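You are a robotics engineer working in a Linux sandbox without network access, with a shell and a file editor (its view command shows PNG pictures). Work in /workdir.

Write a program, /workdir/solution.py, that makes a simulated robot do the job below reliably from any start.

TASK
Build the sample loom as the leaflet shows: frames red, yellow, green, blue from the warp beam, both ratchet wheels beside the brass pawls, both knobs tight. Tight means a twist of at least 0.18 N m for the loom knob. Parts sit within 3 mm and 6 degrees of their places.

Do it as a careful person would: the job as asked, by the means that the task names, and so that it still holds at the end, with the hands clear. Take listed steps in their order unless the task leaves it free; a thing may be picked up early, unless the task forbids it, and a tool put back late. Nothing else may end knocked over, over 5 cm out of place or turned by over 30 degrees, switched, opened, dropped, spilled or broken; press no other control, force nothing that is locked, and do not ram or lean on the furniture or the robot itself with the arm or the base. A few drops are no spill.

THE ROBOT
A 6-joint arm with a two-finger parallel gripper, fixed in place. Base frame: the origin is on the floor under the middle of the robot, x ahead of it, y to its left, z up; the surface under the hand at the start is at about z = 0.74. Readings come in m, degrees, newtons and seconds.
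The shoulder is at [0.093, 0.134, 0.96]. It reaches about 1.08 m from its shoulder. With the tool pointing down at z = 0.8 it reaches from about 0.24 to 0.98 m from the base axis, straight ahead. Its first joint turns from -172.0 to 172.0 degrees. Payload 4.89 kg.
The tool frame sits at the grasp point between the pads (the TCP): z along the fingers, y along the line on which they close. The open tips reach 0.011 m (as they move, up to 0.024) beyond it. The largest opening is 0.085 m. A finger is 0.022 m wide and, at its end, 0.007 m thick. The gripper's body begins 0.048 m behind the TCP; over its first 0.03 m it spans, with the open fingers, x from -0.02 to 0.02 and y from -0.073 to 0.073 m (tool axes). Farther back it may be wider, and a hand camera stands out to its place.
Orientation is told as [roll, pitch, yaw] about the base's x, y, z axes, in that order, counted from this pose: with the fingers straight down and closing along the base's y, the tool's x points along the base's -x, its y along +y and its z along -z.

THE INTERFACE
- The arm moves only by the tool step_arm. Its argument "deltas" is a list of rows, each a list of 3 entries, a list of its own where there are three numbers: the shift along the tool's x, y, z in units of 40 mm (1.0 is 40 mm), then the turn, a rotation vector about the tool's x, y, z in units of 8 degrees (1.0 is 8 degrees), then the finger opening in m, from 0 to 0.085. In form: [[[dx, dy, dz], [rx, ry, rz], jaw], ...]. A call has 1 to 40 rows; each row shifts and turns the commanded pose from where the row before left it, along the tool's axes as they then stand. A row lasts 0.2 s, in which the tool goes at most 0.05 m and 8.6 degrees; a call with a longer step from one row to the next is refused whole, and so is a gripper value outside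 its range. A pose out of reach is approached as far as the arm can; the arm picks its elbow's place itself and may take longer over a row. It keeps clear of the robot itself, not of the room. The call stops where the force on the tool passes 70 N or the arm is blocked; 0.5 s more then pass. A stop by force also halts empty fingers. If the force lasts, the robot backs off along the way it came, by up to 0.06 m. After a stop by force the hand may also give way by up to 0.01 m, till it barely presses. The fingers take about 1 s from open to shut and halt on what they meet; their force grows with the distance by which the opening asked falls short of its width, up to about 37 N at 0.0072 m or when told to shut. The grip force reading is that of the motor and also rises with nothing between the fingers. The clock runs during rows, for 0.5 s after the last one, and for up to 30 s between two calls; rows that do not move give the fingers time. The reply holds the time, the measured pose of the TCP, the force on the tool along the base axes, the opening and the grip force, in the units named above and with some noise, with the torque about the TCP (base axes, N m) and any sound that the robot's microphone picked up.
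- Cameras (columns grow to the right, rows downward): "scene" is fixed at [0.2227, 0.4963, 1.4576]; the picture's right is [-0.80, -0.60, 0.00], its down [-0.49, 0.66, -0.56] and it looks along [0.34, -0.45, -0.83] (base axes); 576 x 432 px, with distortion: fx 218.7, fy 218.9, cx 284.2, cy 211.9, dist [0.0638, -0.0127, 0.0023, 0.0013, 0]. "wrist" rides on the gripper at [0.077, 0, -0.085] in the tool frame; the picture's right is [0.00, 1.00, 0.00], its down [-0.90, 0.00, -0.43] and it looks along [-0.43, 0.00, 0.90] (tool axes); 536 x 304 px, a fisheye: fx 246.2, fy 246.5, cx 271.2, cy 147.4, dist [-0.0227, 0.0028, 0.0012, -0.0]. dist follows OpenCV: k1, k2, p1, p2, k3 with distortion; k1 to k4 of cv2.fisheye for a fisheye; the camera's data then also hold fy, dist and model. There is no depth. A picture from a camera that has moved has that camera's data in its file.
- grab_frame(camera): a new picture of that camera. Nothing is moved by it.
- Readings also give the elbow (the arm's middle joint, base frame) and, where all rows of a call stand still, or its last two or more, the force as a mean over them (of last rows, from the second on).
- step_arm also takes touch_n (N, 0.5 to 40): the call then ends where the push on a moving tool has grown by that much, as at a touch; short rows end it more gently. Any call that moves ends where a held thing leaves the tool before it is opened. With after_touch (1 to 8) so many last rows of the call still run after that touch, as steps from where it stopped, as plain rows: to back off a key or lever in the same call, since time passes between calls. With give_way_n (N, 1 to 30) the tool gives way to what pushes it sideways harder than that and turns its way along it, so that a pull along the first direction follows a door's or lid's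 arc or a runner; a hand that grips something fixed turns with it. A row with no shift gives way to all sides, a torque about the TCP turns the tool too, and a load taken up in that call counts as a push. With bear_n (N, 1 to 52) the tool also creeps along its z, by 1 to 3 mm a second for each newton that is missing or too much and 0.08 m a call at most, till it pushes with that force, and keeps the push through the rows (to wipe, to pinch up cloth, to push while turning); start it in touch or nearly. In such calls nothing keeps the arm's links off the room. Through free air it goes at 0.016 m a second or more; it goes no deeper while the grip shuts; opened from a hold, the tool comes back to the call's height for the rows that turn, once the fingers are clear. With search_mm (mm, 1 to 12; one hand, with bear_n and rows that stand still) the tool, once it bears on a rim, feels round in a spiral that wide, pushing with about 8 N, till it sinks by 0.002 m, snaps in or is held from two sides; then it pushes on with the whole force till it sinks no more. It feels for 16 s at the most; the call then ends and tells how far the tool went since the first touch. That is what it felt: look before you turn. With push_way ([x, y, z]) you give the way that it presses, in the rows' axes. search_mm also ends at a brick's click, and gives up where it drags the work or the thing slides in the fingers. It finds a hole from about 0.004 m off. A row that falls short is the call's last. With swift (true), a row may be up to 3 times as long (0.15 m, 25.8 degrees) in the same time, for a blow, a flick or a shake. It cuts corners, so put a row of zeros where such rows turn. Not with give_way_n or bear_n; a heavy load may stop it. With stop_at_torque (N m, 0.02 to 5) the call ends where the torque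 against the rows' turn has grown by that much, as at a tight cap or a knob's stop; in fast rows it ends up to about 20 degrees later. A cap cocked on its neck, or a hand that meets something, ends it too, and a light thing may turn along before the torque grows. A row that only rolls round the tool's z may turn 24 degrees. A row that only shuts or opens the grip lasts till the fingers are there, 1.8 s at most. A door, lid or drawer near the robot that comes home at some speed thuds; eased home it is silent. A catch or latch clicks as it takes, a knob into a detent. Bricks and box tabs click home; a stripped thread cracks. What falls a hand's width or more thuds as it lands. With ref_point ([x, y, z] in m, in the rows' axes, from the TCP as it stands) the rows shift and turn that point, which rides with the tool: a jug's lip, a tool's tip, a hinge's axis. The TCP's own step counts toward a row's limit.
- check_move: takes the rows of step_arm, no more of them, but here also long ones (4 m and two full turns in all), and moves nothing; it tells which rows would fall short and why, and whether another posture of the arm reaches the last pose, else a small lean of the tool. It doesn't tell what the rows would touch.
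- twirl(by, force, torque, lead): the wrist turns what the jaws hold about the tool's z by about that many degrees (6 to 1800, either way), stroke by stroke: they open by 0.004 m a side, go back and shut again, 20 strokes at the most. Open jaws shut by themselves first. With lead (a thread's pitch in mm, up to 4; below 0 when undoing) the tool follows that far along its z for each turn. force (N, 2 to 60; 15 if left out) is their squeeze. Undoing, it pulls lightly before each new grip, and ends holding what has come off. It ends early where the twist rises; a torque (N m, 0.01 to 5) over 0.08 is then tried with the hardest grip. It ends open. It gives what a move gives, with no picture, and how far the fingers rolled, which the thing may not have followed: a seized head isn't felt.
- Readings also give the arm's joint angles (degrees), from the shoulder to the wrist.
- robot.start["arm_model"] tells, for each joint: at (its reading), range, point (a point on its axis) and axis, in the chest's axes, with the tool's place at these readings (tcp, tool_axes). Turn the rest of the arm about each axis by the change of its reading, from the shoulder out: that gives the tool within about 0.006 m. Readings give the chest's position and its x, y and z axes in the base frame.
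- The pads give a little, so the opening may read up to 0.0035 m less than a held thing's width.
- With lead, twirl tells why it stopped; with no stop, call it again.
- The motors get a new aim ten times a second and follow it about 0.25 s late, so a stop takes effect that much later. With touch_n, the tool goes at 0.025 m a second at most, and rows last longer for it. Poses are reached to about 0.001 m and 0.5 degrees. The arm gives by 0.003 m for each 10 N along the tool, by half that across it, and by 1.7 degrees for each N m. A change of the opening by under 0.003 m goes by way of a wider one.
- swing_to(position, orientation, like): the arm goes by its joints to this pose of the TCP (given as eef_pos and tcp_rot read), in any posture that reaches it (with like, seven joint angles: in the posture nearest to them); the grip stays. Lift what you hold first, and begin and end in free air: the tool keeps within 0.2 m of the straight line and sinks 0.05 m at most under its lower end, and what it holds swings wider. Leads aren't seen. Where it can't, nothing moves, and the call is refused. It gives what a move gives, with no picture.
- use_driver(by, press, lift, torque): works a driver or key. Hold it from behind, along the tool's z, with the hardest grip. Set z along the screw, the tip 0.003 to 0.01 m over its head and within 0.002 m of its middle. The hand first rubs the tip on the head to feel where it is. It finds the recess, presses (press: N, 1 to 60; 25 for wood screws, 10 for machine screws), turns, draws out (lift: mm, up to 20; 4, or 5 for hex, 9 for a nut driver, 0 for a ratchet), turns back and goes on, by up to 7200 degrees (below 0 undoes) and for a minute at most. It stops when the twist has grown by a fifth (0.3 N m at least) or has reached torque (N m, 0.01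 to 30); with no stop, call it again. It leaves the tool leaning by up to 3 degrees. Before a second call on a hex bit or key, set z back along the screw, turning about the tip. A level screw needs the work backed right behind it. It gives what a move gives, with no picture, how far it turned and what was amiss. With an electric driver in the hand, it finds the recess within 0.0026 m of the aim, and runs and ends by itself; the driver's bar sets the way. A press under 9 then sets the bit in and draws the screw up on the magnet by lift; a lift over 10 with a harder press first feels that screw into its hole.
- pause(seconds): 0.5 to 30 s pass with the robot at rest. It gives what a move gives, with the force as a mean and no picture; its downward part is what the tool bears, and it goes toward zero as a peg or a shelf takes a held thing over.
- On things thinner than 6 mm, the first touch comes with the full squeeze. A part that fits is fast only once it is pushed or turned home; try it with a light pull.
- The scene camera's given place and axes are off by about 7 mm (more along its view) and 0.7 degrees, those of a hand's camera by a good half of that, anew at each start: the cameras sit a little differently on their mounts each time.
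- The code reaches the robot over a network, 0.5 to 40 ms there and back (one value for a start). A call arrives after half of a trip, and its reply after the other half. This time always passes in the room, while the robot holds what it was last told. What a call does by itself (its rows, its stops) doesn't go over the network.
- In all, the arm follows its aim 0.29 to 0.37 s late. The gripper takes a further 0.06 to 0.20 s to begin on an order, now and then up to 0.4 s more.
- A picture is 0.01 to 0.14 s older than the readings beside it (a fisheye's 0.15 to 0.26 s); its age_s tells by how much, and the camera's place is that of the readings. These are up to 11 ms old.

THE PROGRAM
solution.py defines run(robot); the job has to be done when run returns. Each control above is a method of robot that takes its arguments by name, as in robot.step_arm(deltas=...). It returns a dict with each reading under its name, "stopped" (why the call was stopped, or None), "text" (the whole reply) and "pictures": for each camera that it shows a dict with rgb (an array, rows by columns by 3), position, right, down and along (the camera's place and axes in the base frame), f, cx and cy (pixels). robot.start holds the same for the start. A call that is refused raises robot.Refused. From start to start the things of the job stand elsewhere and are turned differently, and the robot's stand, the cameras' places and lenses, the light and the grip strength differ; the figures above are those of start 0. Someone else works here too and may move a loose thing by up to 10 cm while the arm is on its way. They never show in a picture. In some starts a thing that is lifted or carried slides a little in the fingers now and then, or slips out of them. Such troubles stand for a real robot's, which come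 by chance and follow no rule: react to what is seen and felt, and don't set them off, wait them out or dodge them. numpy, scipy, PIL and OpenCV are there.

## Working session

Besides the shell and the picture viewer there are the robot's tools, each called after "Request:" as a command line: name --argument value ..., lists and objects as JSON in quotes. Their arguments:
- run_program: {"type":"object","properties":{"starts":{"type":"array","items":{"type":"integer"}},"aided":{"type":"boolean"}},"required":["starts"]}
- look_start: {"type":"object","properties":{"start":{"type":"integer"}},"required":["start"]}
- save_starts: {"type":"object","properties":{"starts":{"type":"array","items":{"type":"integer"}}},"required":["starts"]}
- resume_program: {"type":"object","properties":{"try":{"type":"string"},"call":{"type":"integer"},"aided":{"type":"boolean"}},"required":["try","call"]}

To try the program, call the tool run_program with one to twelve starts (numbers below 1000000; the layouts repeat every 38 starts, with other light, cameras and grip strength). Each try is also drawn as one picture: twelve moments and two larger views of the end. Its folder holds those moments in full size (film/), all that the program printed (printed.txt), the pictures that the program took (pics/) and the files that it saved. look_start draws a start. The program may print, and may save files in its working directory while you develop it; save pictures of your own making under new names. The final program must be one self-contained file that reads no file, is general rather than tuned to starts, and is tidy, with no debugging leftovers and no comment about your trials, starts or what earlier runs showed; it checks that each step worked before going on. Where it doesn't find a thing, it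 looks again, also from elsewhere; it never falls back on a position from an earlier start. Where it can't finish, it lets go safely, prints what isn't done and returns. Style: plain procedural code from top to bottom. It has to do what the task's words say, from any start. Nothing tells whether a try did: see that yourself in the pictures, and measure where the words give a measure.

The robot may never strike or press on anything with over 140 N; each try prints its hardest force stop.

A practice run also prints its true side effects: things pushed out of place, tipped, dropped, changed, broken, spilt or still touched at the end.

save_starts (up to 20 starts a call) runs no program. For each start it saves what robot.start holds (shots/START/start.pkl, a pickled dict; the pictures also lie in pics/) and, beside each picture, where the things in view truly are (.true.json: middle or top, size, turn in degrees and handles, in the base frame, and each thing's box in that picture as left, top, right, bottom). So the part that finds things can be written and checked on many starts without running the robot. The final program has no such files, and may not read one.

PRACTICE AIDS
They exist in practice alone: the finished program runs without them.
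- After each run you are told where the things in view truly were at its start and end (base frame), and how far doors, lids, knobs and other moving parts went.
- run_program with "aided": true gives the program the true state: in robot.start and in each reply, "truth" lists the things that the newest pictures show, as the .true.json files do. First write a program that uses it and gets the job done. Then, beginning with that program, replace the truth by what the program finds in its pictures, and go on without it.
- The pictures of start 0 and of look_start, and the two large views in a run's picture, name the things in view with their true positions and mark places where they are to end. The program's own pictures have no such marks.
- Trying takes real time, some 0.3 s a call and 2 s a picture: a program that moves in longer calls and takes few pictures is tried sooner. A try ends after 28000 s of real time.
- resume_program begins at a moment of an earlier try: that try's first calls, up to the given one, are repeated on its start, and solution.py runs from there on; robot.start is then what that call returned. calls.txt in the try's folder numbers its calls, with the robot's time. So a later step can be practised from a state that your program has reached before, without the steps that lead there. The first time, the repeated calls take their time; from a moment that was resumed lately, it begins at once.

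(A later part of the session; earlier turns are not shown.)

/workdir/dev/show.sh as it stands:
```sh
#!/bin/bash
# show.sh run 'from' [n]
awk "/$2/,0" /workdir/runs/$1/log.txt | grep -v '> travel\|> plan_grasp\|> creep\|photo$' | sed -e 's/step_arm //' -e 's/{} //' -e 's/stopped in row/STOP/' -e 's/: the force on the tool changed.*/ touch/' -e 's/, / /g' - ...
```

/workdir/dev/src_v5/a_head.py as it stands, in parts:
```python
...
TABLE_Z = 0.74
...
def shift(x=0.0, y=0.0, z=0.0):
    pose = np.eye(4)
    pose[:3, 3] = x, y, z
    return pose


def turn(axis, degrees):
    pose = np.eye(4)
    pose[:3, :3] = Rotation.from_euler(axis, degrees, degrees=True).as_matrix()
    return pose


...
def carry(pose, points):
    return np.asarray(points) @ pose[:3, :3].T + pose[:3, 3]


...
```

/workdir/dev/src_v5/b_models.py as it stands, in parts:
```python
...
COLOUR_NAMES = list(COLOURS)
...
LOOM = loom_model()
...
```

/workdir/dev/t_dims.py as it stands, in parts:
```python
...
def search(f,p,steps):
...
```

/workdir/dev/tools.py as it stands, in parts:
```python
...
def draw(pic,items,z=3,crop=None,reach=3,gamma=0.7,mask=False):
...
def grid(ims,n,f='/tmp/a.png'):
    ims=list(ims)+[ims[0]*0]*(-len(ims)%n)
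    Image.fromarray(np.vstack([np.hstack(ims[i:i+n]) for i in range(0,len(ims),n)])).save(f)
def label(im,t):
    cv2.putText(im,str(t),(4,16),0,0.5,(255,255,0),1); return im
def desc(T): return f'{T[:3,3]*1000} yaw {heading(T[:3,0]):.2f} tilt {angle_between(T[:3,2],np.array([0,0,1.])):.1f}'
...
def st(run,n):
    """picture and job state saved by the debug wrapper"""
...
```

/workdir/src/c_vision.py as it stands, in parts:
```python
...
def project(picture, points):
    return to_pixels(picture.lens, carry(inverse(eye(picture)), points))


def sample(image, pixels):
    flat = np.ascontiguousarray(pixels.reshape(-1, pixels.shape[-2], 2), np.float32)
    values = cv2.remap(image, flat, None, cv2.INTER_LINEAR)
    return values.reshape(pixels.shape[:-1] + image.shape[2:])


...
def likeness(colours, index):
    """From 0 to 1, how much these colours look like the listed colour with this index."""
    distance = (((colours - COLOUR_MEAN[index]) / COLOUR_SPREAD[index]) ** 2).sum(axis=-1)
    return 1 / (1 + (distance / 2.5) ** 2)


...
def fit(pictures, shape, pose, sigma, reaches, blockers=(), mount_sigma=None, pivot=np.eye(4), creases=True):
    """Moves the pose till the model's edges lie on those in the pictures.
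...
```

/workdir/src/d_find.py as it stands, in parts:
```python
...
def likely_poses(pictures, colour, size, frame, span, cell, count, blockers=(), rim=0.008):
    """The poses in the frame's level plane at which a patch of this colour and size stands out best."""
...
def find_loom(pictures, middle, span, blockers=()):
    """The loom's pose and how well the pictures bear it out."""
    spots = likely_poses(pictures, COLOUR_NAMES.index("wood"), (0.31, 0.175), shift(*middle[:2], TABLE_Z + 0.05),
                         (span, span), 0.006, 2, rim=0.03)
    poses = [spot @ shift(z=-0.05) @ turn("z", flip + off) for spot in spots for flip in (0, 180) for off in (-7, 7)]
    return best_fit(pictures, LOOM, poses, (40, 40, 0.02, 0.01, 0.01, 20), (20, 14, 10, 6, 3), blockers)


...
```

```bash
cd /workdir; grep -h '^real' runs/023_*/log.txt | tr '\n' ';'; echo; W=230 dev/show.sh 023_start43 'locate first knob' 75
```

```text
real 1653s cpu 160s calls 354 pics 106;real 1659s cpu 174s calls 357 pics 106;real 1769s cpu 201s calls 373 pics 115;real 2681s cpu 178s calls 418 pics 110;real 1967s cpu 251s calls 423 pics 134;real 1649s cpu 161s calls 356 pics 107;real 3607s cpu 1698s calls 502 pics 185;real 123s cpu 34s calls 18 pics 9;real 1918s cpu 214s calls 499 pics 132;real 3405s cpu 2056s calls 251 pics 79;
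> locate first knob
 #302 rows 1 t 558.0 p [ 516.3 -387.8 955.4] r [-0.1 -3.5 -75.6] F [-0.4 0.5 0.4] T [0.01 -0.03 0.01] gap 84.9 0.0 
 grasp [ 0. 0. 19.93 0. -0. 100. ] open 47 direct True turns 0
 #303 rows 9 t 560.8 p [ 327.5 -560.3 907.7] r [-0.2 -0.1 -113.3] F [-0.5 0.1 0.1] T [-0.01 0.0 0.0] gap 84.9 0.1 
 #305 rows 5 t 562.5 p [ 273.9 -513.4 847. ] r [-0.1 0.0 -113.2] F [0.5 -0.5 0.6] T [0.03 0.0 0.0] gap 84.9 0.0 
 judge 2 q 0.78 [ 271.48 -514.01 756.14] yaw -178.61 tilt 0.0 truth d [ 0.48 -0.01 -1.86] dyaw -125.6 tilt 0
 judge 2 q 0.78 [ 271.46 -514.01 756.09] yaw -168.27 tilt 0.0 truth d [ 0.46 -0.01 -1.91] dyaw -115.3 tilt 0
 judge 1 q 0.84 [ 271.38 -514.27 755.6 ] yaw -168.37 tilt 0.0 truth d [ 0.38 -0.27 -2.4 ] dyaw -115.4 tilt 0
 grasp [ 0. 0. 19.93 0. -0. 60. ] open 47 direct True turns 0
< locate cpu 10s
> pick_up first knob
 #307 rows 6 t 573.7 p [ 271.8 -513.6 808. ] r [-0.2 0.2 -108.4] F [0.2 -0.1 0.1] T [-0.01 0.01 -0.02] gap 47.4 0.0 
 settled [0.57 0.13 0.02 0.2 0.2 0.13]
 judge 1 q 0.71 [ 271.19 -514.74 755.36] yaw -125.27 tilt 0.0 truth d [ 0.19 -0.74 -2.64] dyaw -72.3 tilt 0
 #309 rows 12 {'touch_n': 3.5} t 577.0 p [ 271.8 -514.3 775. ] r [-0.2 0.2 -108.5] F [-0.5 0.3 0.0] T [0.03 -0.01 -0.02] gap 47.4 0.1 
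 #310 rows 1 t 578.5 p [ 271.8 -514.3 775.1] r [-0.2 0.2 -108.0] F [0.1 -0.3 0.3] T [0.02 0.04 -0.02] gap 27.9 39.4 
 grip q 0.62 [-0.37 0.19 18.61 -0.03 -0.7 0. ] truth d [-0.85 -0.36 -1.81] dyaw -55.0 tilt 1
 #312 rows 7 {'touch_n': 10} t 580.7 p [ 271.8 -514.3 805. ] r [-0.2 0.2 -108.0] F [-0.2 -0.5 -1.2] T [0.0 -0.04 -0.03] gap 27.9 38.9 
> put_in first knob
 #313 rows 21 t 586.0 p [ 500.7 -329.1 934.8] r [0.1 0.8 -45.4] F [0.4 -1.2 0.3] T [-0.01 0.0 -0.01] gap 27.9 38.2 
 #314 photo ([0.5 -0.329 0.918] -80.0 1)
 loom q 0.73 [ 535.17 -396.81 739.99] yaw 14.64 tilt 0.0 truth d [ 0.15 2.19 -0.01] dyaw -0.4 tilt 0
 #315 rows 3 t 587.6 p [ 500.6 -329.4 917.5] r [0.1 0.8 -45.4] F [0.6 0.4 0.2] T [0.01 0.0 -0.01] gap 27.9 38.4 
 #316 photo ([0.5 -0.329 0.9] -80.0 1)
 grip q 0.75 [-0.59 0.65 18.65 -0.08 0.66 -0. ] truth d [ 1.1 0.07 -1.39] dyaw -55.3 tilt 1
 loom q 0.71 [ 534.6 -396.51 739.99] yaw 14.60 tilt 0.0 truth d [-0.41 2.49 -0.01] dyaw -0.4 tilt 0
 #317 rows 3 t 589.4 p [ 500.1 -328.9 908.2] r [-0.1 -1.0 -45.4] F [-0.4 -0.5 -0.3] T [0.04 -0.04 -0.01] gap 27.9 38.9 
 #318 rows 2 t 590.4 p [ 500. -327.7 908.2] r [-0.1 -1.0 -45.4] F [0.6 0.1 -0.2] T [0.0 -0.02 0.01] gap 27.9 39.0 
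 #319 rows 2 t 591.5 p [ 499.9 -327.8 908.2] r [-0.1 -1.0 -45.4] F [0.1 -0.4 0.6] T [0.02 -0.01 0.02] gap 27.9 38.7 
 #320 rows 2 t 592.5 p [ 500. -328.8 908.2] r [-0.1 -1.0 -45.4] F [0.0 0.6 -0.1] T [-0.01 0.0 -0.01] gap 27.9 39.1 
 settled [-0.06 -0.47 0.22 0.03 -0.33 0. ]
 #321 rows 10 {'touch_n': 3.5} t 594.3 p [ 501.1 -329.1 902.3] r [0.3 -0.8 -45.4] F [0.1 -0.7 -1.6] T [0.01 -0.03 -0.01] gap 27.9 38.8 STOP 7 touch
 #322 rows 5 {'touch_n': 3.5} t 595.3 p [ 501. -328.7 901.3] r [-0.1 -0.7 -45.4] F [0.8 0.9 -3.3] T [0.02 0.04 0.0] gap 27.9 38.8 STOP 2 touch
> tighten first knob
 #323 twirl rows 0 {'by': 720 'force': 15 'torque': 0.26 'lead': 1.0} t 646.4 p [ 501.4 -327.9 906.2] r [-0.2 -0.5 -45.6] F [-0.4 1.3 -0.5] T [0.03 -0.03 0.03] gap 41.8 0.0 mean force: [0.17 -0.22 -0.13] joint angles: [-50.6 14.9 
 #324 rows 2 t 647.4 p [ 501.4 -328.9 906. ] r [0.1 0.0 -45.6] F [-0.5 -0.8 0.7] T [0.01 0.04 -0.03] gap 41.8 0.2 
 #325 twirl rows 0 {'by': 720 'force': 15 'torque': 0.26 'lead': 1.0} t 700.0 p [ 501. -328.4 906.8] r [0.4 0.0 -45.8] F [0.1 0.1 0.1] T [0.0 -0.02 0.03] gap 41.8 0.0 mean force: [0.03 0.23 -0.05] joint angles: [-51.0 15.0 0.0 109
 #326 rows 2 t 701.0 p [ 502.1 -327.9 906.6] r [0.1 -0.4 -45.8] F [-0.1 0.5 -0.3] T [0.0 0.0 -0.03] gap 41.8 0.1 
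 #327 twirl rows 0 {'by': 720 'force': 15 'torque': 0.26 'lead': 1.0} t 753.5 p [ 500.6 -328. 908.1] r [0.3 -0.7 -45.8] F [0.1 0.6 0.3] T [-0.02 -0.01 0.0] gap 41.3 0.0 mean force: [0.1 0.05 -0.16] joint angles: [-50.9 14.5 0.0 11
 #328 rows 2 t 754.6 p [ 502.2 -329. 908.2] r [0.1 0.0 -45.8] F [0.2 -0.3 -0.1] T [-0.01 0.01 0.03] gap 41.3 0.1 
 #329 twirl rows 0 {'by': 720 'force': 15 'torque': 0.26 'lead': 1.0} t 807.1 p [ 501.7 -329. 909.5] r [-0.7 -0.2 -46.6] F [1.2 -0.1 0.3] T [0.0 -0.01 0.02] gap 41.3 0.0 mean force: [0.02 -0.01 -0.02] joint angles: [-50.5 14.9 0.0
 #330 rows 2 t 808.1 p [ 501.6 -329.1 909.5] r [0.0 -0.1 -46.6] F [-0.4 0.8 -0.3] T [0.0 -0.02 -0.02] gap 41.3 0.1 
 #331 twirl rows 0 {'by': 720 'force': 15 'torque': 0.26 'lead': 1.0} t 809.8 p [ 501. -328.3 911.7] r [0.0 0.0 -46.6] F [-0.1 0.0 -0.3] T [0.02 0.01 -0.01] gap 0.0 21.9 the force on the tool passed its limit at 70 N (the readings
 #332 rows 2 t 810.8 p [ 501.9 -328.1 911.8] r [0.0 -0.1 -46.6] F [0.5 0.2 -0.5] T [0.02 -0.03 0.02] gap 0.0 22.1 
 #333 twirl rows 0 {'by': 720 'force': 15 'torque': 0.26 'lead': 1.0} t 812.9 p [ 501.9 -328.1 911.8] r [0.0 -0.1 -46.6] F [-0.4 0.5 -0.3] T [-0.03 0.0 0.01] gap 0.0 22.4 the jaws are shut and hold nothing mean force: [0.05 0.04 -
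 #334 rows 2 t 814.0 p [ 502.1 -329.3 912. ] r [0.0 -0.1 -46.6] F [-0.5 -0.4 0.2] T [-0.02 0.02 -0.04] gap 0.0 22.3 
> let_go first knob
 #335 rows 1 t 815.4 p [ 502.1 -329.3 912. ] r [0.0 -0.1 -46.6] F [0.1 0.3 0.2] T [0.02 0.02 -0.02] gap 36.8 0.1 
 #336 rows 9 t 817.8 p [ 501.9 -328.6 982.4] r [0.0 -0.1 -46.6] F [-0.4 -0.5 0.2] T [0.03 0.03 0.02] gap 36.8 0.1 
> locate first knob
 #337 rows 1 t 819.4 p [ 501.9 -328.7 982.4] r [0.0 -0.1 -46.6] F [0.2 -0.1 -0.5] T [-0.01 -0.03 -0.01] gap 85.0 0.0 
 grasp [ 0. 0. 19.93 -0. -0. 0. ] open 47 direct True turns 0
 #338 rows 5 t 821.1 p [ 573.1 -306.9 1044.3] r [-0.1 0.9 -54.2] F [-0.2 0.2 -0.2] T [0.0 0.0 -0.03] gap 85.0 0.0 
 #339 photo ([0.501 -0.329 0.879] -64.0 0)
 #340 rows 5 t 822.8 p [ 503.6 -330.5 984.8] r [-0.1 0.6 -54.7] F [-0.5 -0.3 -0.4] T [0.01 -0.02 -0.01] gap 85.0 0.0 
 #341 photo ([0.501 -0.329 0.879] -64.0 0)
 judge 2 q 0.66 [ 501. -328.79 877.59] yaw 6.10 tilt 0.0 truth d [-0. 0.21 -1.41] dyaw -19.9 tilt 0
 judge 2 q 0.66 [ 500.99 -328.79 877.54] yaw 32.60 tilt 0.0 truth d [-0.01 0.21 -1.46] dyaw 6.6 tilt 0
 judge 2 q 0.55 [ 502.1 -330.26 879.25] yaw 145.00 tilt 51.1 truth d [ 1.1 -1.26 0.25] dyaw 119.0 tilt 0
 judge 1 q 0.65 [ 502.01 -330. 874.28] yaw -52.74 tilt 0.0 truth d [ 1.01 -1. -4.72] dyaw -78.7 tilt 0
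 grasp [ -0. -0. 19.93 -0. -0. -60. ] open 47 direct True turns 0
< locate cpu 9s
HOME [ -0.01 0.42 -1.19 0.01 0.01 -98.51] truth d [-0.49 -0.66 0.21] tilt 0
#342 rows 8 t 833.9 p [ 500.4 -329.8 930.3] r [0.1 0.2 -53.7] F [0.1 -0.1 -0.3] T [0.05 0.01 0.04] gap 47.8 0.1 
settled [-0.39 -1.04 -0.78 -0.1 0.2 -0.2 ]
#343 photo ([0.501 -0.329 0.879] -64.0 0)
judge 1 q 0.55 [ 501.31 -329.73 876.76] yaw -138.72 tilt 0.0 truth d [ 0.31 -0.73 -2.24] dyaw -164.7 tilt 0
#344 rows 12 {'touch_n': 3.5} t 837.2 p [ 501.3 -329.2 896.9] r [0.1 0.2 -53.7] F [0.0 0.2 0.7] T [-0.01 -0.02 0.0] gap 47.8 0.0 
#345 rows 1 t 838.6 p [ 501.3 -329.2 897. ] r [0.1 0.2 -53.7] F [-0.3 -0.4 0.1] T [0.01 -0.02 -0.03] gap 27.6 39.0 
#346 photo ([0.501 -0.329 0.879] -64.0 1)
grip q 0.64 [ 0.16 0.48 18.72 -0.03 0.92 0. ] truth d [ 0.18 0.41 -1.03] dyaw -79.8 tilt 1
#347 rows 8 {'touch_n': 5} t 840.2 p [ 501.3 -329.2 897. ] r [0.1 0.2 -53.7] F [0.4 -0.3 0.8] T [0.02 0.01 -0.06] gap 27.6 38.9 STOP 4 touch
#348 rows 8 {'touch_n': 5} t 841.5 p [ 501.3 -329.2 897. ] r [0.1 0.2 -53.7] F [0.6 -0.7 -0.1] T [-0.03 -0.01 -0.01] gap 27.6 38.8 STOP 4 touch
> tighten first knob
 #349 twirl rows 0 {'by': 720 'force': 15 'torque': 0.26 'lead': 1.0} t 893.1 p [ 501.4 -328.7 897.3] r [-0.1 0.1 -53.8] F [-0.1 -0.1 0.3] T [0.01 0.0 -0.01] gap 41.4 0.1 mean force: [0.03 -0.02 0.07] joint angles: [-50.7 15.9 0.0
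```

```bash
cd /workdir; W=200 dev/show.sh 023_start49 'locate second knob' 45; W=200 dev/show.sh 023_start54 'get_bear' 14
```

```text
> locate second knob
 #352 rows 1 t 838.0 p [ 412.8 -409.1 969.9] r [-0.1 -0.3 -29.1] F [0.0 -0.2 0.5] T [0.01 0.02 0.0] gap 85.0 0.1 
 grasp [ 0. 0. 19.93 0. -0. 140. ] open 47 direct True turns 0
 #353 rows 8 t 840.6 p [ 256.8 -558.9 905.6] r [0.0 0.0 -59.6] F [0.6 -0.3 0.5] T [0.0 0.02 0.01] gap 85.0 0.0 
 #354 photo ([0.412 -0.409 0.879] 135.0 0)
 #355 rows 5 t 842.3 p [ 187.4 -577.3 848. ] r [0.0 -0.1 -59.6] F [1.1 -0.1 -0.1] T [0.0 0.01 0.03] gap 85.0 0.0 
 #356 photo ([0.412 -0.409 0.879] 135.0 0)
 judge 2 q 0.85 [ 187.61 -577.86 757. ] yaw 108.62 tilt 0.0 truth d [ 0.61 0.14 -1. ] dyaw 49.6 tilt 0
 judge 2 q 0.85 [ 187.6 -577.84 757.03] yaw 105.61 tilt 0.0 truth d [ 0.6 0.16 -0.97] dyaw 46.6 tilt 0
 judge 2 q 0.57 [ 187.66 -577.95 761.89] yaw 88.06 tilt 180.0 truth d [0.66 0.05 3.89] dyaw 29.1 tilt 0
 judge 1 q 0.86 [ 188.01 -578.5 755.29] yaw 106.48 tilt 0.0 truth d [ 1.01 -0.5 -2.71] dyaw 47.5 tilt 0
 grasp [ -0. 0. 19.93 -0. -0. -160. ] open 47 direct True turns 0
< locate cpu 9s
> pick_up second knob
 #357 rows 6 t 852.6 p [ 188.1 -576.8 809.7] r [0.1 0.1 -51.3] F [0.6 -0.6 -0.4] T [0.02 -0.01 -0.01] gap 47.3 0.0 
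 #358 rows 2 t 853.6 p [ 187.3 -577.9 808.7] r [0.1 0.1 -51.3] F [-0.5 0.6 0.5] T [-0.03 0.03 -0.02] gap 47.3 0.1 
 settled [ 0.2 -0.24 0.23 -0.1 0.1 -0.08]
 #359 photo ([0.412 -0.409 0.879] 135.0 0)
 judge 1 q 0.84 [ 188.32 -578.34 755.64] yaw -133.87 tilt 0.0 truth d [ 1.32 -0.34 -2.36] dyaw 167.1 tilt 0
 #360 rows 12 {'touch_n': 3.5} t 856.9 p [ 187.1 -578. 776.9] r [0.1 0.1 -51.3] F [-0.7 -0.6 -0.8] T [0.0 0.0 0.0] gap 47.3 0.1 
 #361 rows 1 t 858.3 p [ 187.1 -578. 777. ] r [0.1 0.1 -51.3] F [-0.1 -0.1 -0.5] T [-0.01 -0.03 -0.02] gap 27.4 35.0 
 #362 photo ([0.412 -0.409 0.879] 135.0 0)
 grip q 0.8 [ -0.74 0.2 20.37 0.48 0. 180. ] truth d [ 0.97 -0.08 -1.13] dyaw 69.7 tilt 0
 #363 rows 7 {'touch_n': 10} t 860.5 p [ 186.3 -578.4 806.8] r [0.1 0.1 -51.3] F [-0.3 0.0 -0.3] T [0.04 0.01 -0.01] gap 27.4 34.6 
> put_in second knob
 #364 rows 21 t 863.6 p [ 272.5 -566.3 959.6] r [-0.1 0.0 -54.3] F [2.1 -0.6 0.0] T [-0.07 0.15 0.03] gap 0.2 25.0 STOP 12: the held thing left the tool; the commanded pose is now the measured one hea
 !! Setback travel it slipped out of the fingers
 !! Setback put_in it slipped out of the fingers
> locate second knob
 #365 rows 1 t 865.6 p [ 270.3 -566.8 959.3] r [-0.2 0.1 -54.3] F [0.4 -0.1 0.4] T [-0.01 -0.02 -0.01] gap 84.8 0.1 
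 > look_around second knob
 #366 rows 15 t 869.3 p [ 297.4 -553.7 999.9] r [-0.3 -0.2 -154.1] F [0.5 0.4 0.4] T [-0.02 0.05 0.0] gap 84.8 0.0 
 #367 photo ([0.412 -0.409 0.879] 135.0 0)
 #368 rows 14 t 872.8 p [ 258.3 -540.1 999.4] r [0.1 0.1 -64.5] F [-0.2 -0.6 -0.1] T [0.03 -0.02 0.04] gap 84.8 0.2 
 #369 photo ([0.412 -0.409 0.879] 135.0 0)
 #370 rows 14 t 876.2 p [ 244.5 -580.2 1000.2] r [0.1 -0.1 25.4] F [-0.1 -0.3 0.3] T [0.03 -0.02 -0.01] gap 84.8 0.1 
 #371 photo ([0.412 -0.409 0.879] 135.0 0)
 tumbled q 0.25 [ 182.24 -377.42 730.67] yaw -138.52 tilt 90.0 truth d [-229.76 31.58 -148.33] dyaw -3.5 tilt 0
 tumbled q 0.20 [ 333.81 -565.74 743.16] yaw 42.53 tilt 90.0 truth d [ -78.19 -156.74 -135.84] dyaw 177.5 tilt 0
 tumbled q 0.19 [ 294.38 -489.99 743.03] yaw 36.78 tilt 90.0 truth d [-117.62 -80.99 -135.97] dyaw 171.8 tilt 0
 < look_around cpu 121s
 grasp None
 #372 rows 14 t 909.7 p [ 252.7 -365.1 910.6] r [-0.1 0.0 -64.2] F [0.8 0.4 0.6] T [-0.02 0.0 0.0] gap 84.8 0.1 
 #373 photo ([0.412 -0.409 0.879] 135.0 0)
 #374 rows 5 t 911.4 p [ 181. -377.7 851.3] r [-0.1 0.0 -64.2] F [0.3 0.0 -0.4] T [-0.02 0.0 -0.02] gap 84.8 0.1 
> get_bearings
 > look_for_loom
 #1 rows 22 t 5.2 p [ 480.3 -224.1 1119.9] r [-0.1 10.0 -25.0] F [1.0 -0.4 0.2] T [0.01 -0.02 -0.04] gap 85.2 0.0 
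 #3 rows 6 t 10.8 p [ 374.9 -373.9 1118.8] r [-0.2 9.9 -45.1] F [0.5 -0.3 -0.2] T [0.0 -0.02 0.01] gap 85.2 0.0 
 #5 rows 11 t 17.5 p [ 527.5 -46.3 1119.7] r [0.0 10.3 -4.9] F [0.3 -0.3 0.0] T [0.02 0.0 0.01] gap 85.2 0.1 
 !! Setback look_for_loom the loom is not to be seen
 !! Setback get_bearings the loom is not to be seen
> get_bearings
 > look_for_loom
 #7 rows 6 t 23.2 p [ 480.7 -223.7 1119.7] r [0.2 9.9 -24.7] F [0.4 0.0 0.5] T [0.0 -0.02 -0.04] gap 85.2 0.1 
 #9 rows 6 t 28.8 p [ 374.8 -375.3 1119.9] r [0.3 10.0 -44.9] F [1.4 0.3 -0.1] T [-0.01 0.05 -0.02] gap 85.2 0.0 
 #11 rows 11 t 34.8 p [ 528.7 -45.2 1118.7] r [-0.1 10.1 -5.2] F [-0.1 0.3 -1.5] T [0.03 0.01 -0.03] gap 85.2 0.0 
 !! Setback look_for_loom the loom is not to be seen
 !! Setback get_bearings the loom is not to be seen
```

```bash
cd /workdir; python3 - <<'E'
import re,glob
for r in sorted(glob.glob('runs/02[13]_*')):
    L=open(r+'/log.txt').read().split('\n')
    for i,l in enumerate(L):
        if '> tighten' in l:
            out=[]
            for k in L[i-2:i+20]:
                if 'let_go' in k: break
                m=re.search(r'#\d+ (\w+) rows.* p \[ *(\S+) +(\S+) +([\d.]+) *\].* F \[\S+ \S+ (\S+)\]',k)
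                if m and (m.group(1)=='twirl' or 'touch' in k):
                    ro=re.search(r'rolled: (\S+)',k); out.append(f"{m.group(4)}"+(f"({ro.group(1)[:-2]}{'!' if 'twist' in k else ''})" if ro else f"[F{m.group(5)}]"))
            print(r[5:],' '.join(out))
E
grep -n '#32[1-3] \|#331 \|#349 ' runs/023_start43/log.txt | cut -c1-900; cat runs/023_start43/printed.txt | head -30
```

```text
021_start12 903.4[F-2.7] 903.4[F-0.4] 902.4(720) 901.1(720) 899.7(587!) 899.7(0!)
021_start12 904.1[F1.2] 904.1[F0.9] 902.1(720) 901.(720) 901.(547!) 901.1(0!)
021_start13 903.4[F0.4] 903.4[F0.1] 901.4(720) 899.6(720) 899.4(542!) 899.5(0!)
021_start13 902.9[F0.1] 902.9[F-0.1] 902.4(720) 901.(720) 900.5(532!) 900.4(0!)
021_start14 901.5[F0.2] 901.5[F0.6] 899.6(720) 896.9(720) 895.1(541!) 895.(0!)
021_start14 899.3[F1.1] 899.3[F-0.3] 897.8(720) 895.7(720) 893.9(552!) 893.8(0!)
021_start15 905.[F0.7] 905.[F-0.3] 903.7(720) 902.9(720) 902.1(543!) 902.(0!)
021_start15 905.2[F-2.3] 905.2[F-1.4] 903.2(720) 903.6(720) 903.(558!) 903.1(0!)
021_start18 907.3[F-0.4] 907.3[F0.8] 906.2(720) 904.2(720) 903.7(546!) 903.8(0!)
021_start18 905.4[F0.9] 905.4[F0.0] 903.5(720) 902.9(720) 902.3(555!) 902.4(0!)
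021_start4 905.7[F1.1] 905.6[F-0.1] 903.9(720) 902.1(720) 900.9(551!) 901.(0!)
021_start4 905.[F0.0] 905.[F-0.1] 904.5(720) 902.7(720) 901.7(557!) 901.6(0!)
023_start11 904.9[F-0.4] 904.9[F-0.3] 902.7(720) 902.7(720) 901.1(555!) 901.2(0!)
023_start11 903.3[F0.2] 903.3[F-0.3] 902.(720) 901.3(720) 900.9(555!) 901.(0!)
023_start39 905.3[F0.6] 905.3[F-0.4] 902.9(720) 902.3(720) 901.3(542!) 901.2(0!)
023_start39 905.1[F0.9] 905.1[F-0.9] 902.7(720) 900.6(720) 900.2(532!) 900.2(0!)
023_start41 903.4[F-0.1] 903.4[F0.4] 901.4(720) 900.4(720) 899.4(542!) 899.5(0!)
023_start41 903.[F0.5] 903.[F0.3] 901.7(720) 901.5(720) 899.9(547!) 899.8(0!)
023_start43 902.3[F-1.6] 901.3[F-3.3] 906.2(720) 906.8(720) 908.1(720) 909.5(720) 911.7(0) 911.8(0)
023_start43 897.[F0.8] 897.[F-0.1] 897.3(720) 898.4(720) 898.8(720) 900.3(720) 901.9(720) 901.5(720)
023_start43 897.[F0.6] 897.[F0.4] 897.7(720) 898.2(720) 898.6(720) 900.(720) 900.7(720) 901.6(720)
023_start43 898.4[F-0.9] 898.4[F0.7] 899.6(720) 901.9(720) 903.2(720) 902.7(720) 902.2(720) 904.7(720)
023_start47 904.7[F0.1] 904.7[F-0.6] 902.5(720) 901.9(720) 901.3(558!) 901.4(0!)
023_start47 901.5[F0.0] 901.5[F-0.2] 900.(720) 898.3(720) 898.1(542!) 898.2(0!)
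023_start48 900.9[F0.3] 900.9[F0.2] 898.9(720) 897.3(720) 896.8(570!) 896.8(0!)
023_start48 903.7[F-0.8] 903.7[F1.3] 902.5(720) 901.(720) 899.(545!) 899.(0!)
023_start49 904.1[F0.4] 904.1[F-0.6] 903.3(720) 900.9(720) 899.9(560!) 900.(1!)
023_start55 903.4[F0.7] 903.4[F0.1] 901.3(720) 899.6(720) 899.2(550!) 899.2(1!)
023_start55 903.8[F0.4] 903.8[F-0.4] 901.4(720) 901.1(720) 900.2(534!) 900.3(0!)
624: #321 step_arm rows 10 {'touch_n': 3.5} t 594.3 p [ 501.1 -329.1  902.3] r [0.3, -0.8, -45.4] F [0.1, -0.7, -1.6] T [0.01, -0.03, -0.01] gap 27.9 38.8 stopped in row 7: the force on the tool changed by as much as was asked; the commanded pose now lies on the row's line, as far along as the tool got
625: #322 step_arm rows 5 {'touch_n': 3.5} t 595.3 p [ 501.  -328.7  901.3] r [-0.1, -0.7, -45.4] F [0.8, 0.9, -3.3] T [0.02, 0.04, 0.0] gap 27.9 38.8 stopped in row 2: the force on the tool changed by as much as was asked; the commanded pose now lies on the row's line, as far along as the tool got
627: #323 twirl rows 0 {'by': 720, 'force': 15, 'torque': 0.26, 'lead': 1.0} t 646.4 p [ 501.4 -327.9  906.2] r [-0.2, -0.5, -45.6] F [-0.4, 1.3, -0.5] T [0.03, -0.03, 0.03] gap 41.8 0.0  mean force: [0.17, -0.22, -0.13] joint angles: [-50.6, 14.9, 0.0, 109.9, 125.2, 90.2, -5.1] fingers rolled: 720.0 strokes: 6
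635: #331 twirl rows 0 {'by': 720, 'force': 15, 'torque': 0.26, 'lead': 1.0} t 809.8 p [ 501.  -328.3  911.7] r [0.0, 0.0, -46.6] F [-0.1, 0.0, -0.3] T [0.02, 0.01, -0.01] gap 0.0 21.9 the force on the tool passed its limit at 70 N (the readings are from after the stop); the commanded pose is now the measured one mean force: [-2.4, 0.07, 13.95] joint angles: [-50.8, 14.6, 0.0, 109.1, 123.7, 90.0, -4.2] stops so far: 1, the hardest at 70 N stopped: the force on the tool passed its limit at 70 N (the readings are from after the stop); the commanded pose is now the measured one fingers rolled: 0.0 strokes: 0
671: #349 twirl rows 0 {'by': 720, 'force': 15, 'torque': 0.26, 'lead': 1.0} t 893.1 p [ 501.4 -328.7  897.3] r [-0.1, 0.1, -53.8] F [-0.1, -0.1, 0.3] T [0.01, 0.0, -0.01] gap 41.4 0.1  mean force: [0.03, -0.02, 0.07] joint angles: [-50.7, 15.9, 0.0, 109.9, 125.6, 90.1, 3.1] stops so far: 1, the hardest at 70 N fingers rolled: 720.0 strokes: 6
first knob: it does not sit right
first knob: it does not sit right
first knob: it does not sit right
first knob: it does not sit right
Stopped: the first knob could not be put in.
Not done: first knob, second knob.
```

```bash
cd /workdir; python3 - <<'E'
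exec(open('/workdir/dev/tools.py').read())
ims=[]
for n in (316,339,341,346):
    p,j=st('023_start43',n); ims.append(label(draw(p,[],1,gamma=0.7),n))
for n in (2,4):
    p,j=st('023_start54',n); ims.append(label(draw(p,[],1,gamma=1),n)); print(j.lens.greys)
grid(ims,2)
E
```

```text
[array([ 0.06, -0.17,  4.47], dtype=float32), array([ 0.06, -0.17,  4.47], dtype=float32)]
[array([ 0.06, -0.17,  4.47], dtype=float32), array([-0.06, -0.07,  5.03], dtype=float32), array([-0.06, -0.07,  5.03], dtype=float32)]
```

View /tmp/a.png

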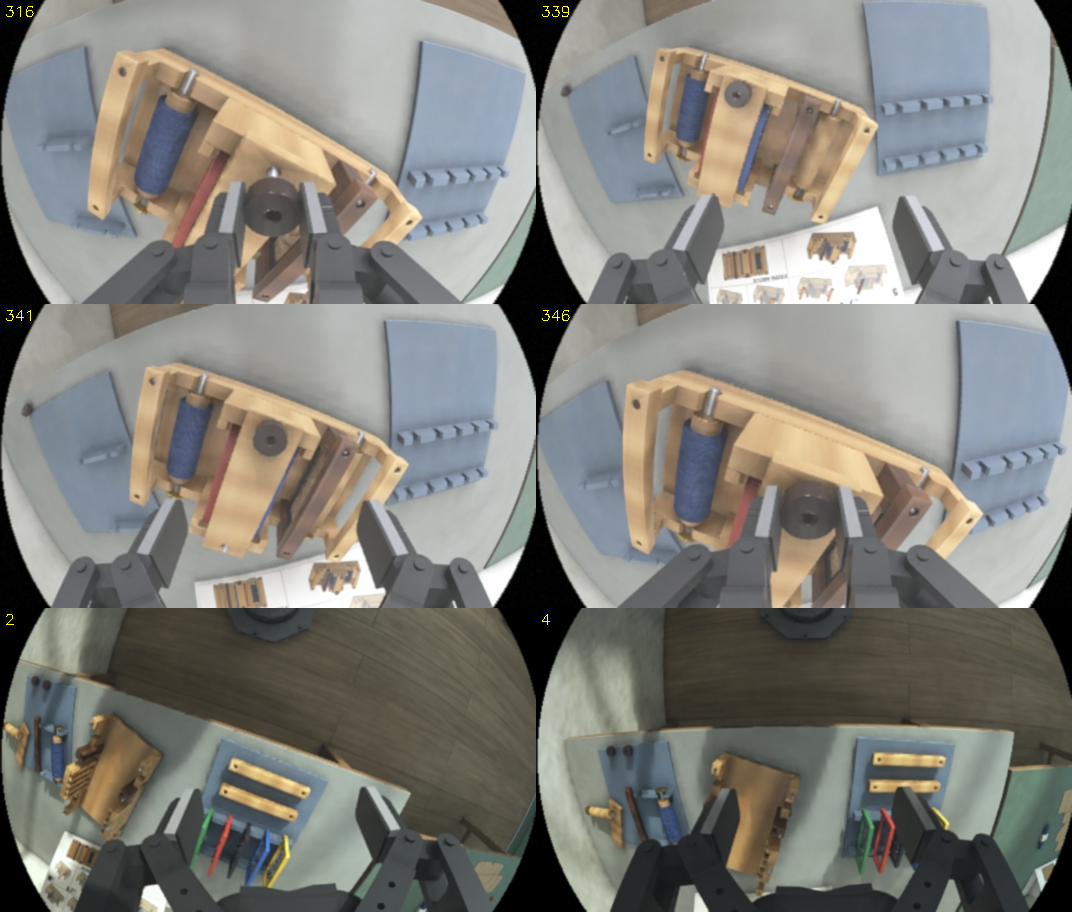

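```bash
cd /workdir; grep -h -i 'heard' runs/023_start43/log.txt | cut -c1-300 | head; python3 - <<'E'
import re,glob
for r in sorted(glob.glob('runs/02[13]_*')):
    L=open(r+'/log.txt').read().split('\n'); last=None
    for i,l in enumerate(L):
        m=re.match(r'\s*> (pick_up|put_in|set_down) (.*)',l)
        if m: stage=m.group(1); item=m.group(2)
        m=re.search(r' t (\S+) p (\[.*?\])',l)
        if "'touch_n': 10" in l: lift=m.groups()
        if 'held thing left' in l: print(r[5:],item,stage,'lift',lift,'slip',m.groups(),re.search(r'rows \d+',l).group(0),re.search(r'row \d+',l).group(0),l[l.find('heard'):][:60] if 'heard' in l else '')
E
W=170 dev/show.sh 023_start57 'locate take-up' 70 | grep -v '^ *judge'
```

```text
021_start16 warp beam put_in lift ('100.7', '[ 293.  -771.3  815.3]') slip ('102.9', '[ 294.6 -770.8  961.1]') rows 26 row 8 
021_start3 take-up roller put_in lift ('168.6', '[ 192.4 -730.1  799.2]') slip ('170.8', '[ 306.3 -634.   833.7]') rows 27 row 9 
023_start47 warp beam put_in lift ('176.1', '[ 400.3 -518.9  815.4]') slip ('178.2', '[ 402.7 -518.2  919.5]') rows 40 row 8 
023_start47 back cross beam put_in lift ('587.2', '[689.1 -56.5 804.7]') slip ('589.4', '[688.8 -56.1 927.6]') rows 27 row 7 
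023_start47 front cross beam put_in lift ('670.8', '[615.1 -53.  806.6]') slip ('672.7', '[613.4 -54.7 921.6]') rows 18 row 7 
023_start49 reed rail pick_up lift ('410.4', '[ 315.8 -873.3  807.6]') slip ('410.4', '[ 315.8 -873.3  807.6]') rows 7 row 7 
023_start49 reed rail pick_up lift ('444.6', '[ 328.8 -865.2  807.7]') slip ('444.6', '[ 328.8 -865.2  807.7]') rows 7 row 7 
023_start49 second knob put_in lift ('860.5', '[ 186.3 -578.4  806.8]') slip ('863.6', '[ 272.5 -566.3  959.6]') rows 21 row 12 heard: thud, thud
> locate take-up roller
 #52 rows 1 t 132.3 p [ 544.9 -417.3 867.6] r [-0.2 -0.3 -71.3] F [0.5 -0.1 -0.8] T [0.0 0.01 0.02] gap 85.3 0.0 
 grasp [-36. 8.7 16.37 -28. -0. 0. ] open 48 direct True turns 0
 < plan_grasp cpu 4s
 #53 rows 24 t 142.3 p [ 105.2 -832.9 856.1] r [-27.8 1.6 -57.3] F [0.4 0.6 -0.3] T [-0.02 0.02 0.0] gap 85.3 0.0 
 #55 rows 5 t 144.0 p [ 18.1 -864.6 837.1] r [-27.8 1.6 -57.3] F [-0.2 -0.1 0.1] T [0.02 -0.01 -0.02] gap 85.3 0.1 
 grasp None
 < plan_grasp cpu 81s
< locate cpu 87s
> make_room take-up roller
 > in_the_way take-up roller
 > drag_clear take-up roller
 #57 rows 1 t 176.0 p [ 18.2 -864.6 837.2] r [-27.8 1.6 -57.3] F [0.5 -0.6 -0.6] T [0.01 0.0 0.02] gap 0.0 26.3 
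 #58 rows 15 t 179.7 p [ 28.9 -902.9 833.7] r [0.3 -20.1 -150.1] F [0.2 0.8 -0.8] T [0.0 -0.02 0.02] gap 0.0 26.6 
 #59 rows 32 {'touch_n': 3.5} t 185.6 p [ 14.7 -911.1 790.4] r [0.3 -20.1 -150.1] F [-0.1 -0.1 -0.5] T [-0.02 -0.01 0.0] gap 0.0 25.9 STOP 27 touch
 #60 rows 9 {'touch_n': 3.5} t 186.7 p [ 14.5 -911.2 790.5] r [0.3 -20.1 -150.1] F [0.7 0.2 1.2] T [-0.02 -0.02 0.0] gap 0.0 25.8 STOP 3 touch
 #61 rows 16 {'touch_n': 12} t 190.6 p [ 49.1 -882.6 787.9] r [0.3 -20.2 -150.1] F [0.3 -0.4 0.3] T [0.0 -0.01 0.01] gap 0.0 26.4 
 #62 rows 4 t 192.0 p [ 67. -872.1 845.2] r [0.3 -20.2 -150.1] F [-0.7 -0.2 0.3] T [-0.02 0.0 -0.02] gap 0.0 26.0 
> locate take-up roller
 #63 rows 1 t 194.0 p [ 67.1 -872.1 845.1] r [0.3 -20.1 -150.1] F [-1.0 0.4 0.4] T [-0.03 0.04 -0.02] gap 84.9 0.0 
 > look_around take-up roller
 #64 rows 6 t 195.9 p [ 150.1 -868.7 976.3] r [-12.3 -15.8 -139.9] F [0.9 0.2 0.3] T [0.02 0.01 0.03] gap 84.9 0.0 
 #66 rows 9 t 198.4 p [ 126.9 -856.6 983.8] r [-20.0 -0.1 -87.6] F [-0.2 -0.7 0.5] T [0.0 0.01 -0.05] gap 84.9 0.0 
 #68 rows 9 t 200.9 p [ 104.5 -869.8 991.7] r [-11.7 16.1 -35.2] F [0.1 0.1 -0.7] T [0.02 0.02 0.01] gap 84.9 0.1 
 tumbled q 0.77 [ 4.34 -918.49 753.87] yaw -55.82 tilt 0.7 truth d [ 0.34 -1.49 -0.13] dyaw 179.2 tilt 126
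 < look_around cpu 5s
 grasp None
 < plan_grasp cpu 80s
 #70 rows 13 t 234.1 p [ 74.1 -903.5 934.2] r [0.1 -14.8 -89.8] F [-0.5 -0.2 -0.1] T [-0.01 0.02 0.0] gap 84.9 0.2 
 #72 rows 9 t 236.7 p [ 5. -859.2 907.9] r [0.0 -29.9 -89.7] F [0.5 0.3 -0.2] T [0.03 0.0 0.02] gap 84.9 0.1 
 grasp None
 < plan_grasp cpu 81s
< locate cpu 167s
> make_room take-up roller
 > in_the_way take-up roller
 > drag_clear take-up roller
 #74 rows 1 t 268.5 p [ 5. -859.2 908. ] r [0.0 -29.9 -89.7] F [0.0 1.1 0.0] T [0.0 0.03 -0.02] gap 0.0 27.2 
 #75 rows 13 t 271.8 p [ 29.6 -904. 832.2] r [0.0 -19.9 -149.6] F [-0.7 -0.5 0.0] T [-0.02 0.0 0.01] gap 0.0 27.6 
 #76 rows 31 {'touch_n': 3.5} t 277.4 p [ 15.4 -912.3 790.1] r [0.0 -19.9 -150.1] F [0.5 0.5 -1.1] T [-0.01 -0.02 0.0] gap 0.0 27.9 STOP 25 touch
 #77 rows 9 {'touch_n': 3.5} t 278.5 p [ 15.5 -912.3 790. ] r [0.0 -19.9 -150.1] F [0.8 0.4 0.5] T [0.02 0.0 0.01] gap 0.0 27.3 STOP 3 touch
 #78 rows 16 {'touch_n': 12} t 282.4 p [ 50. -883.1 788.4] r [0.0 -19.9 -150.1] F [0.5 -0.1 -0.1] T [-0.01 0.0 -0.02] gap 0.0 28.0 
 #79 rows 4 t 283.8 p [ 68.6 -873.4 845.3] r [0.0 -19.9 -150.1] F [0.4 0.6 0.2] T [-0.03 0.02 0.01] gap 0.0 27.7 
> locate take-up roller
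 #80 rows 1 t 285.6 p [ 68.5 -873.4 845.2] r [0.0 -19.9 -150.1] F [0.6 1.1 0.0] T [0.01 0.05 -0.01] gap 85.2 0.1 
 > look_around take-up roller
 #81 rows 6 t 287.4 p [ 151.4 -866.9 975. ] r [-12.2 -16.3 -139.6] F [-0.2 -0.1 -0.3] T [0.0 0.05 0.01] gap 85.2 0.1 
 #83 rows 9 t 290.0 p [ 127.3 -855.3 983.6] r [-20.2 0.1 -87.3] F [0.0 0.3 -0.8] T [-0.01 0.03 0.0] gap 85.2 0.0 
 #85 rows 9 t 292.5 p [ 104.8 -868.4 991.9] r [-12.3 16.2 -35.1] F [-0.2 0.4 -0.7] T [-0.02 0.01 0.0] gap 85.2 0.0 
 tumbled q 0.77 [ 3.99 -919.42 753.28] yaw -55.86 tilt 0.6 truth d [-0.01 -1.42 -0.72] dyaw 179.1 tilt 126
 tumbled q 0.18 [ 145.92 -868.71 749.17] yaw -162.01 tilt 9.4 truth d [141.92 49.29 -4.83] dyaw 73.0 tilt 126
 < look_around cpu 5s
 grasp None
 < plan_grasp cpu 83s
 #87 rows 13 t 325.7 p [ 73.9 -903.9 933.5] r [0.2 -14.8 -89.7] F [-0.3 0.6 -0.2] T [-0.03 0.05 -0.02] gap 85.2 0.2 
 #89 rows 9 t 328.3 p [ 4.6 -858.8 905.8] r [0.0 -29.8 -89.6] F [0.7 0.3 0.0] T [0.02 0.02 0.02] gap 85.2 0.1 
 grasp None
 < plan_grasp cpu 88s
< locate cpu 176s
> make_room take-up roller
 > in_the_way take-up roller
 > drag_clear take-up roller
```

```bash
cd /workdir; export OMP_NUM_THREADS=1; python3 - <<'E'
exec(open('/workdir/dev/tools.py').read())
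ims=[]
for n in (2,4,6,8,10,12):
    p,j=st('023_start54',n); place=p.tool[:3,3]
    spots = likely_poses([p], COLOUR_NAMES.index("wood"), (0.31, 0.175), shift(*place[:2], TABLE_Z + 0.05),(1.5,1.5), 0.006, 2, rim=0.03)
    pose,q=find_loom([p],place,1.5)
    T=shift(0.439,-0.642,0.74)@turn('z',116)@shift(0,0.002)
    t=fit([p],LOOM,T,(40, 40, 0.02, 0.01, 0.01, 20),(6,3))
    print(n,np.median(j.lens.greys,0),[desc(s) for s in spots],'\n   ',round(q,2),desc(pose),'| true',round(t[1],2),desc(t[0]))
    if n>6:
        ims.append(label(draw(p,[(LOOM,t[0])],2,crop=(400,400)),n))
        L=likeness(p.colours,COLOUR_NAMES.index('wood')); q=SimpleNamespace(**vars(p)); q.rgb=np.dstack([L]*3)*255
        ims.append(draw(q,[(LOOM,pose)],2,crop=(400,400),gamma=1))
    px=project(p,carry(T,[(0,0,0.017),(0.05,0,0.017),(-0.05,0,0.017)])); print('   col',sample(p.colours,px).round(2).tolist())
grid(ims,2)
E
```

```text
2 [ 0.06 -0.17  4.47] ['[ 414.44 -620.04  790.  ] yaw 108.00 tilt 0.0', '[ 438.44 -722.04  790.  ] yaw 99.00 tilt 0.0'] 
    0.25 [ 440.93 -634.25  740.  ] yaw 116.22 tilt 0.0 | true 0.26 [ 439.45 -640.68  740.  ] yaw 116.48 tilt 0.0
   col [[0.18000000715255737, -0.2800000011920929, 0.4699999988079071], [0.1899999976158142, -0.25999999046325684, 0.4000000059604645], [0.1599999964237213, -0.25999999046325684, 0.5099999904632568]]
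4 [-0.06 -0.07  5.03] ['[ 447.06 -584.18  790.  ] yaw 135.00 tilt 0.0', '[ 339.06 -602.18  790.  ] yaw 27.00 tilt 0.0'] 
    0.49 [ 439.17 -641.04  740.  ] yaw -63.36 tilt 0.0 | true 0.57 [ 439.21 -641.06  740.  ] yaw 116.63 tilt 0.0
   col [[0.28999999165534973, -0.36000001430511475, -0.09000000357627869], [0.28999999165534973, -0.3400000035762787, -0.14000000059604645], [0.25999999046325684, -0.36000001430511475, 0.0]]
6 [ 0.05 -0.17  4.43] ['[ 407.78 -604.21  790.  ] yaw 102.00 tilt 0.0', '[ 425.78 -706.21  790.  ] yaw 93.00 tilt 0.0'] 
    0.22 [ 419.89 -646.84  740.  ] yaw 104.37 tilt 0.0 | true 0.29 [ 438.79 -640.83  740.  ] yaw 116.43 tilt 0.0
   col [[0.18000000715255737, -0.2199999988079071, 0.009999999776482582], [0.1899999976158142, -0.23999999463558197, 0.009999999776482582], [0.1599999964237213, -0.20999999344348907, 0.09000000357627869]]
8 [ 0.05 -0.17  4.45] ['[ 415.23 -625.97  790.  ] yaw 108.00 tilt 0.0', '[ 439.23 -727.97  790.  ] yaw 99.00 tilt 0.0'] 
    0.28 [ 440.78 -635.26  740.  ] yaw 116.28 tilt 0.0 | true 0.26 [ 439.73 -640.8   740.  ] yaw 116.54 tilt 0.0
   col [[0.1899999976158142, -0.25999999046325684, 0.46000000834465027], [0.18000000715255737, -0.27000001072883606, 0.4099999964237213], [0.1599999964237213, -0.25999999046325684, 0.5199999809265137]]
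10 [-0.   -0.12  4.75] ['[ 446.99 -585.86  790.  ] yaw 135.00 tilt 0.0', '[ 338.99 -603.86  790.  ] yaw 27.00 tilt 0.0'] 
    0.29 [ 446.41 -634.01  740.  ] yaw -59.39 tilt 0.0 | true 0.5 [ 439.46 -640.78  740.  ] yaw 116.52 tilt 0.0
   col [[0.23000000417232513, -0.3199999928474426, 0.10999999940395355], [0.23999999463558197, -0.28999999165534973, 0.07000000029802322], [0.20999999344348907, -0.3100000023841858, 0.20999999344348907]]
12 [ 0.05 -0.17  4.45] ['[ 409.24 -609.33  790.  ] yaw 102.00 tilt 0.0', '[ 427.24 -711.33  790.  ] yaw 93.00 tilt 0.0'] 
    0.23 [ 439.63 -733.53  740.  ] yaw -83.01 tilt 0.0 | true 0.3 [ 439.15 -640.67  740.  ] yaw 116.37 tilt 0.0
   col [[0.1899999976158142, -0.23000000417232513, 0.009999999776482582], [0.17000000178813934, -0.23999999463558197, 0.009999999776482582], [0.1599999964237213, -0.2199999988079071, 0.09000000357627869]]
```

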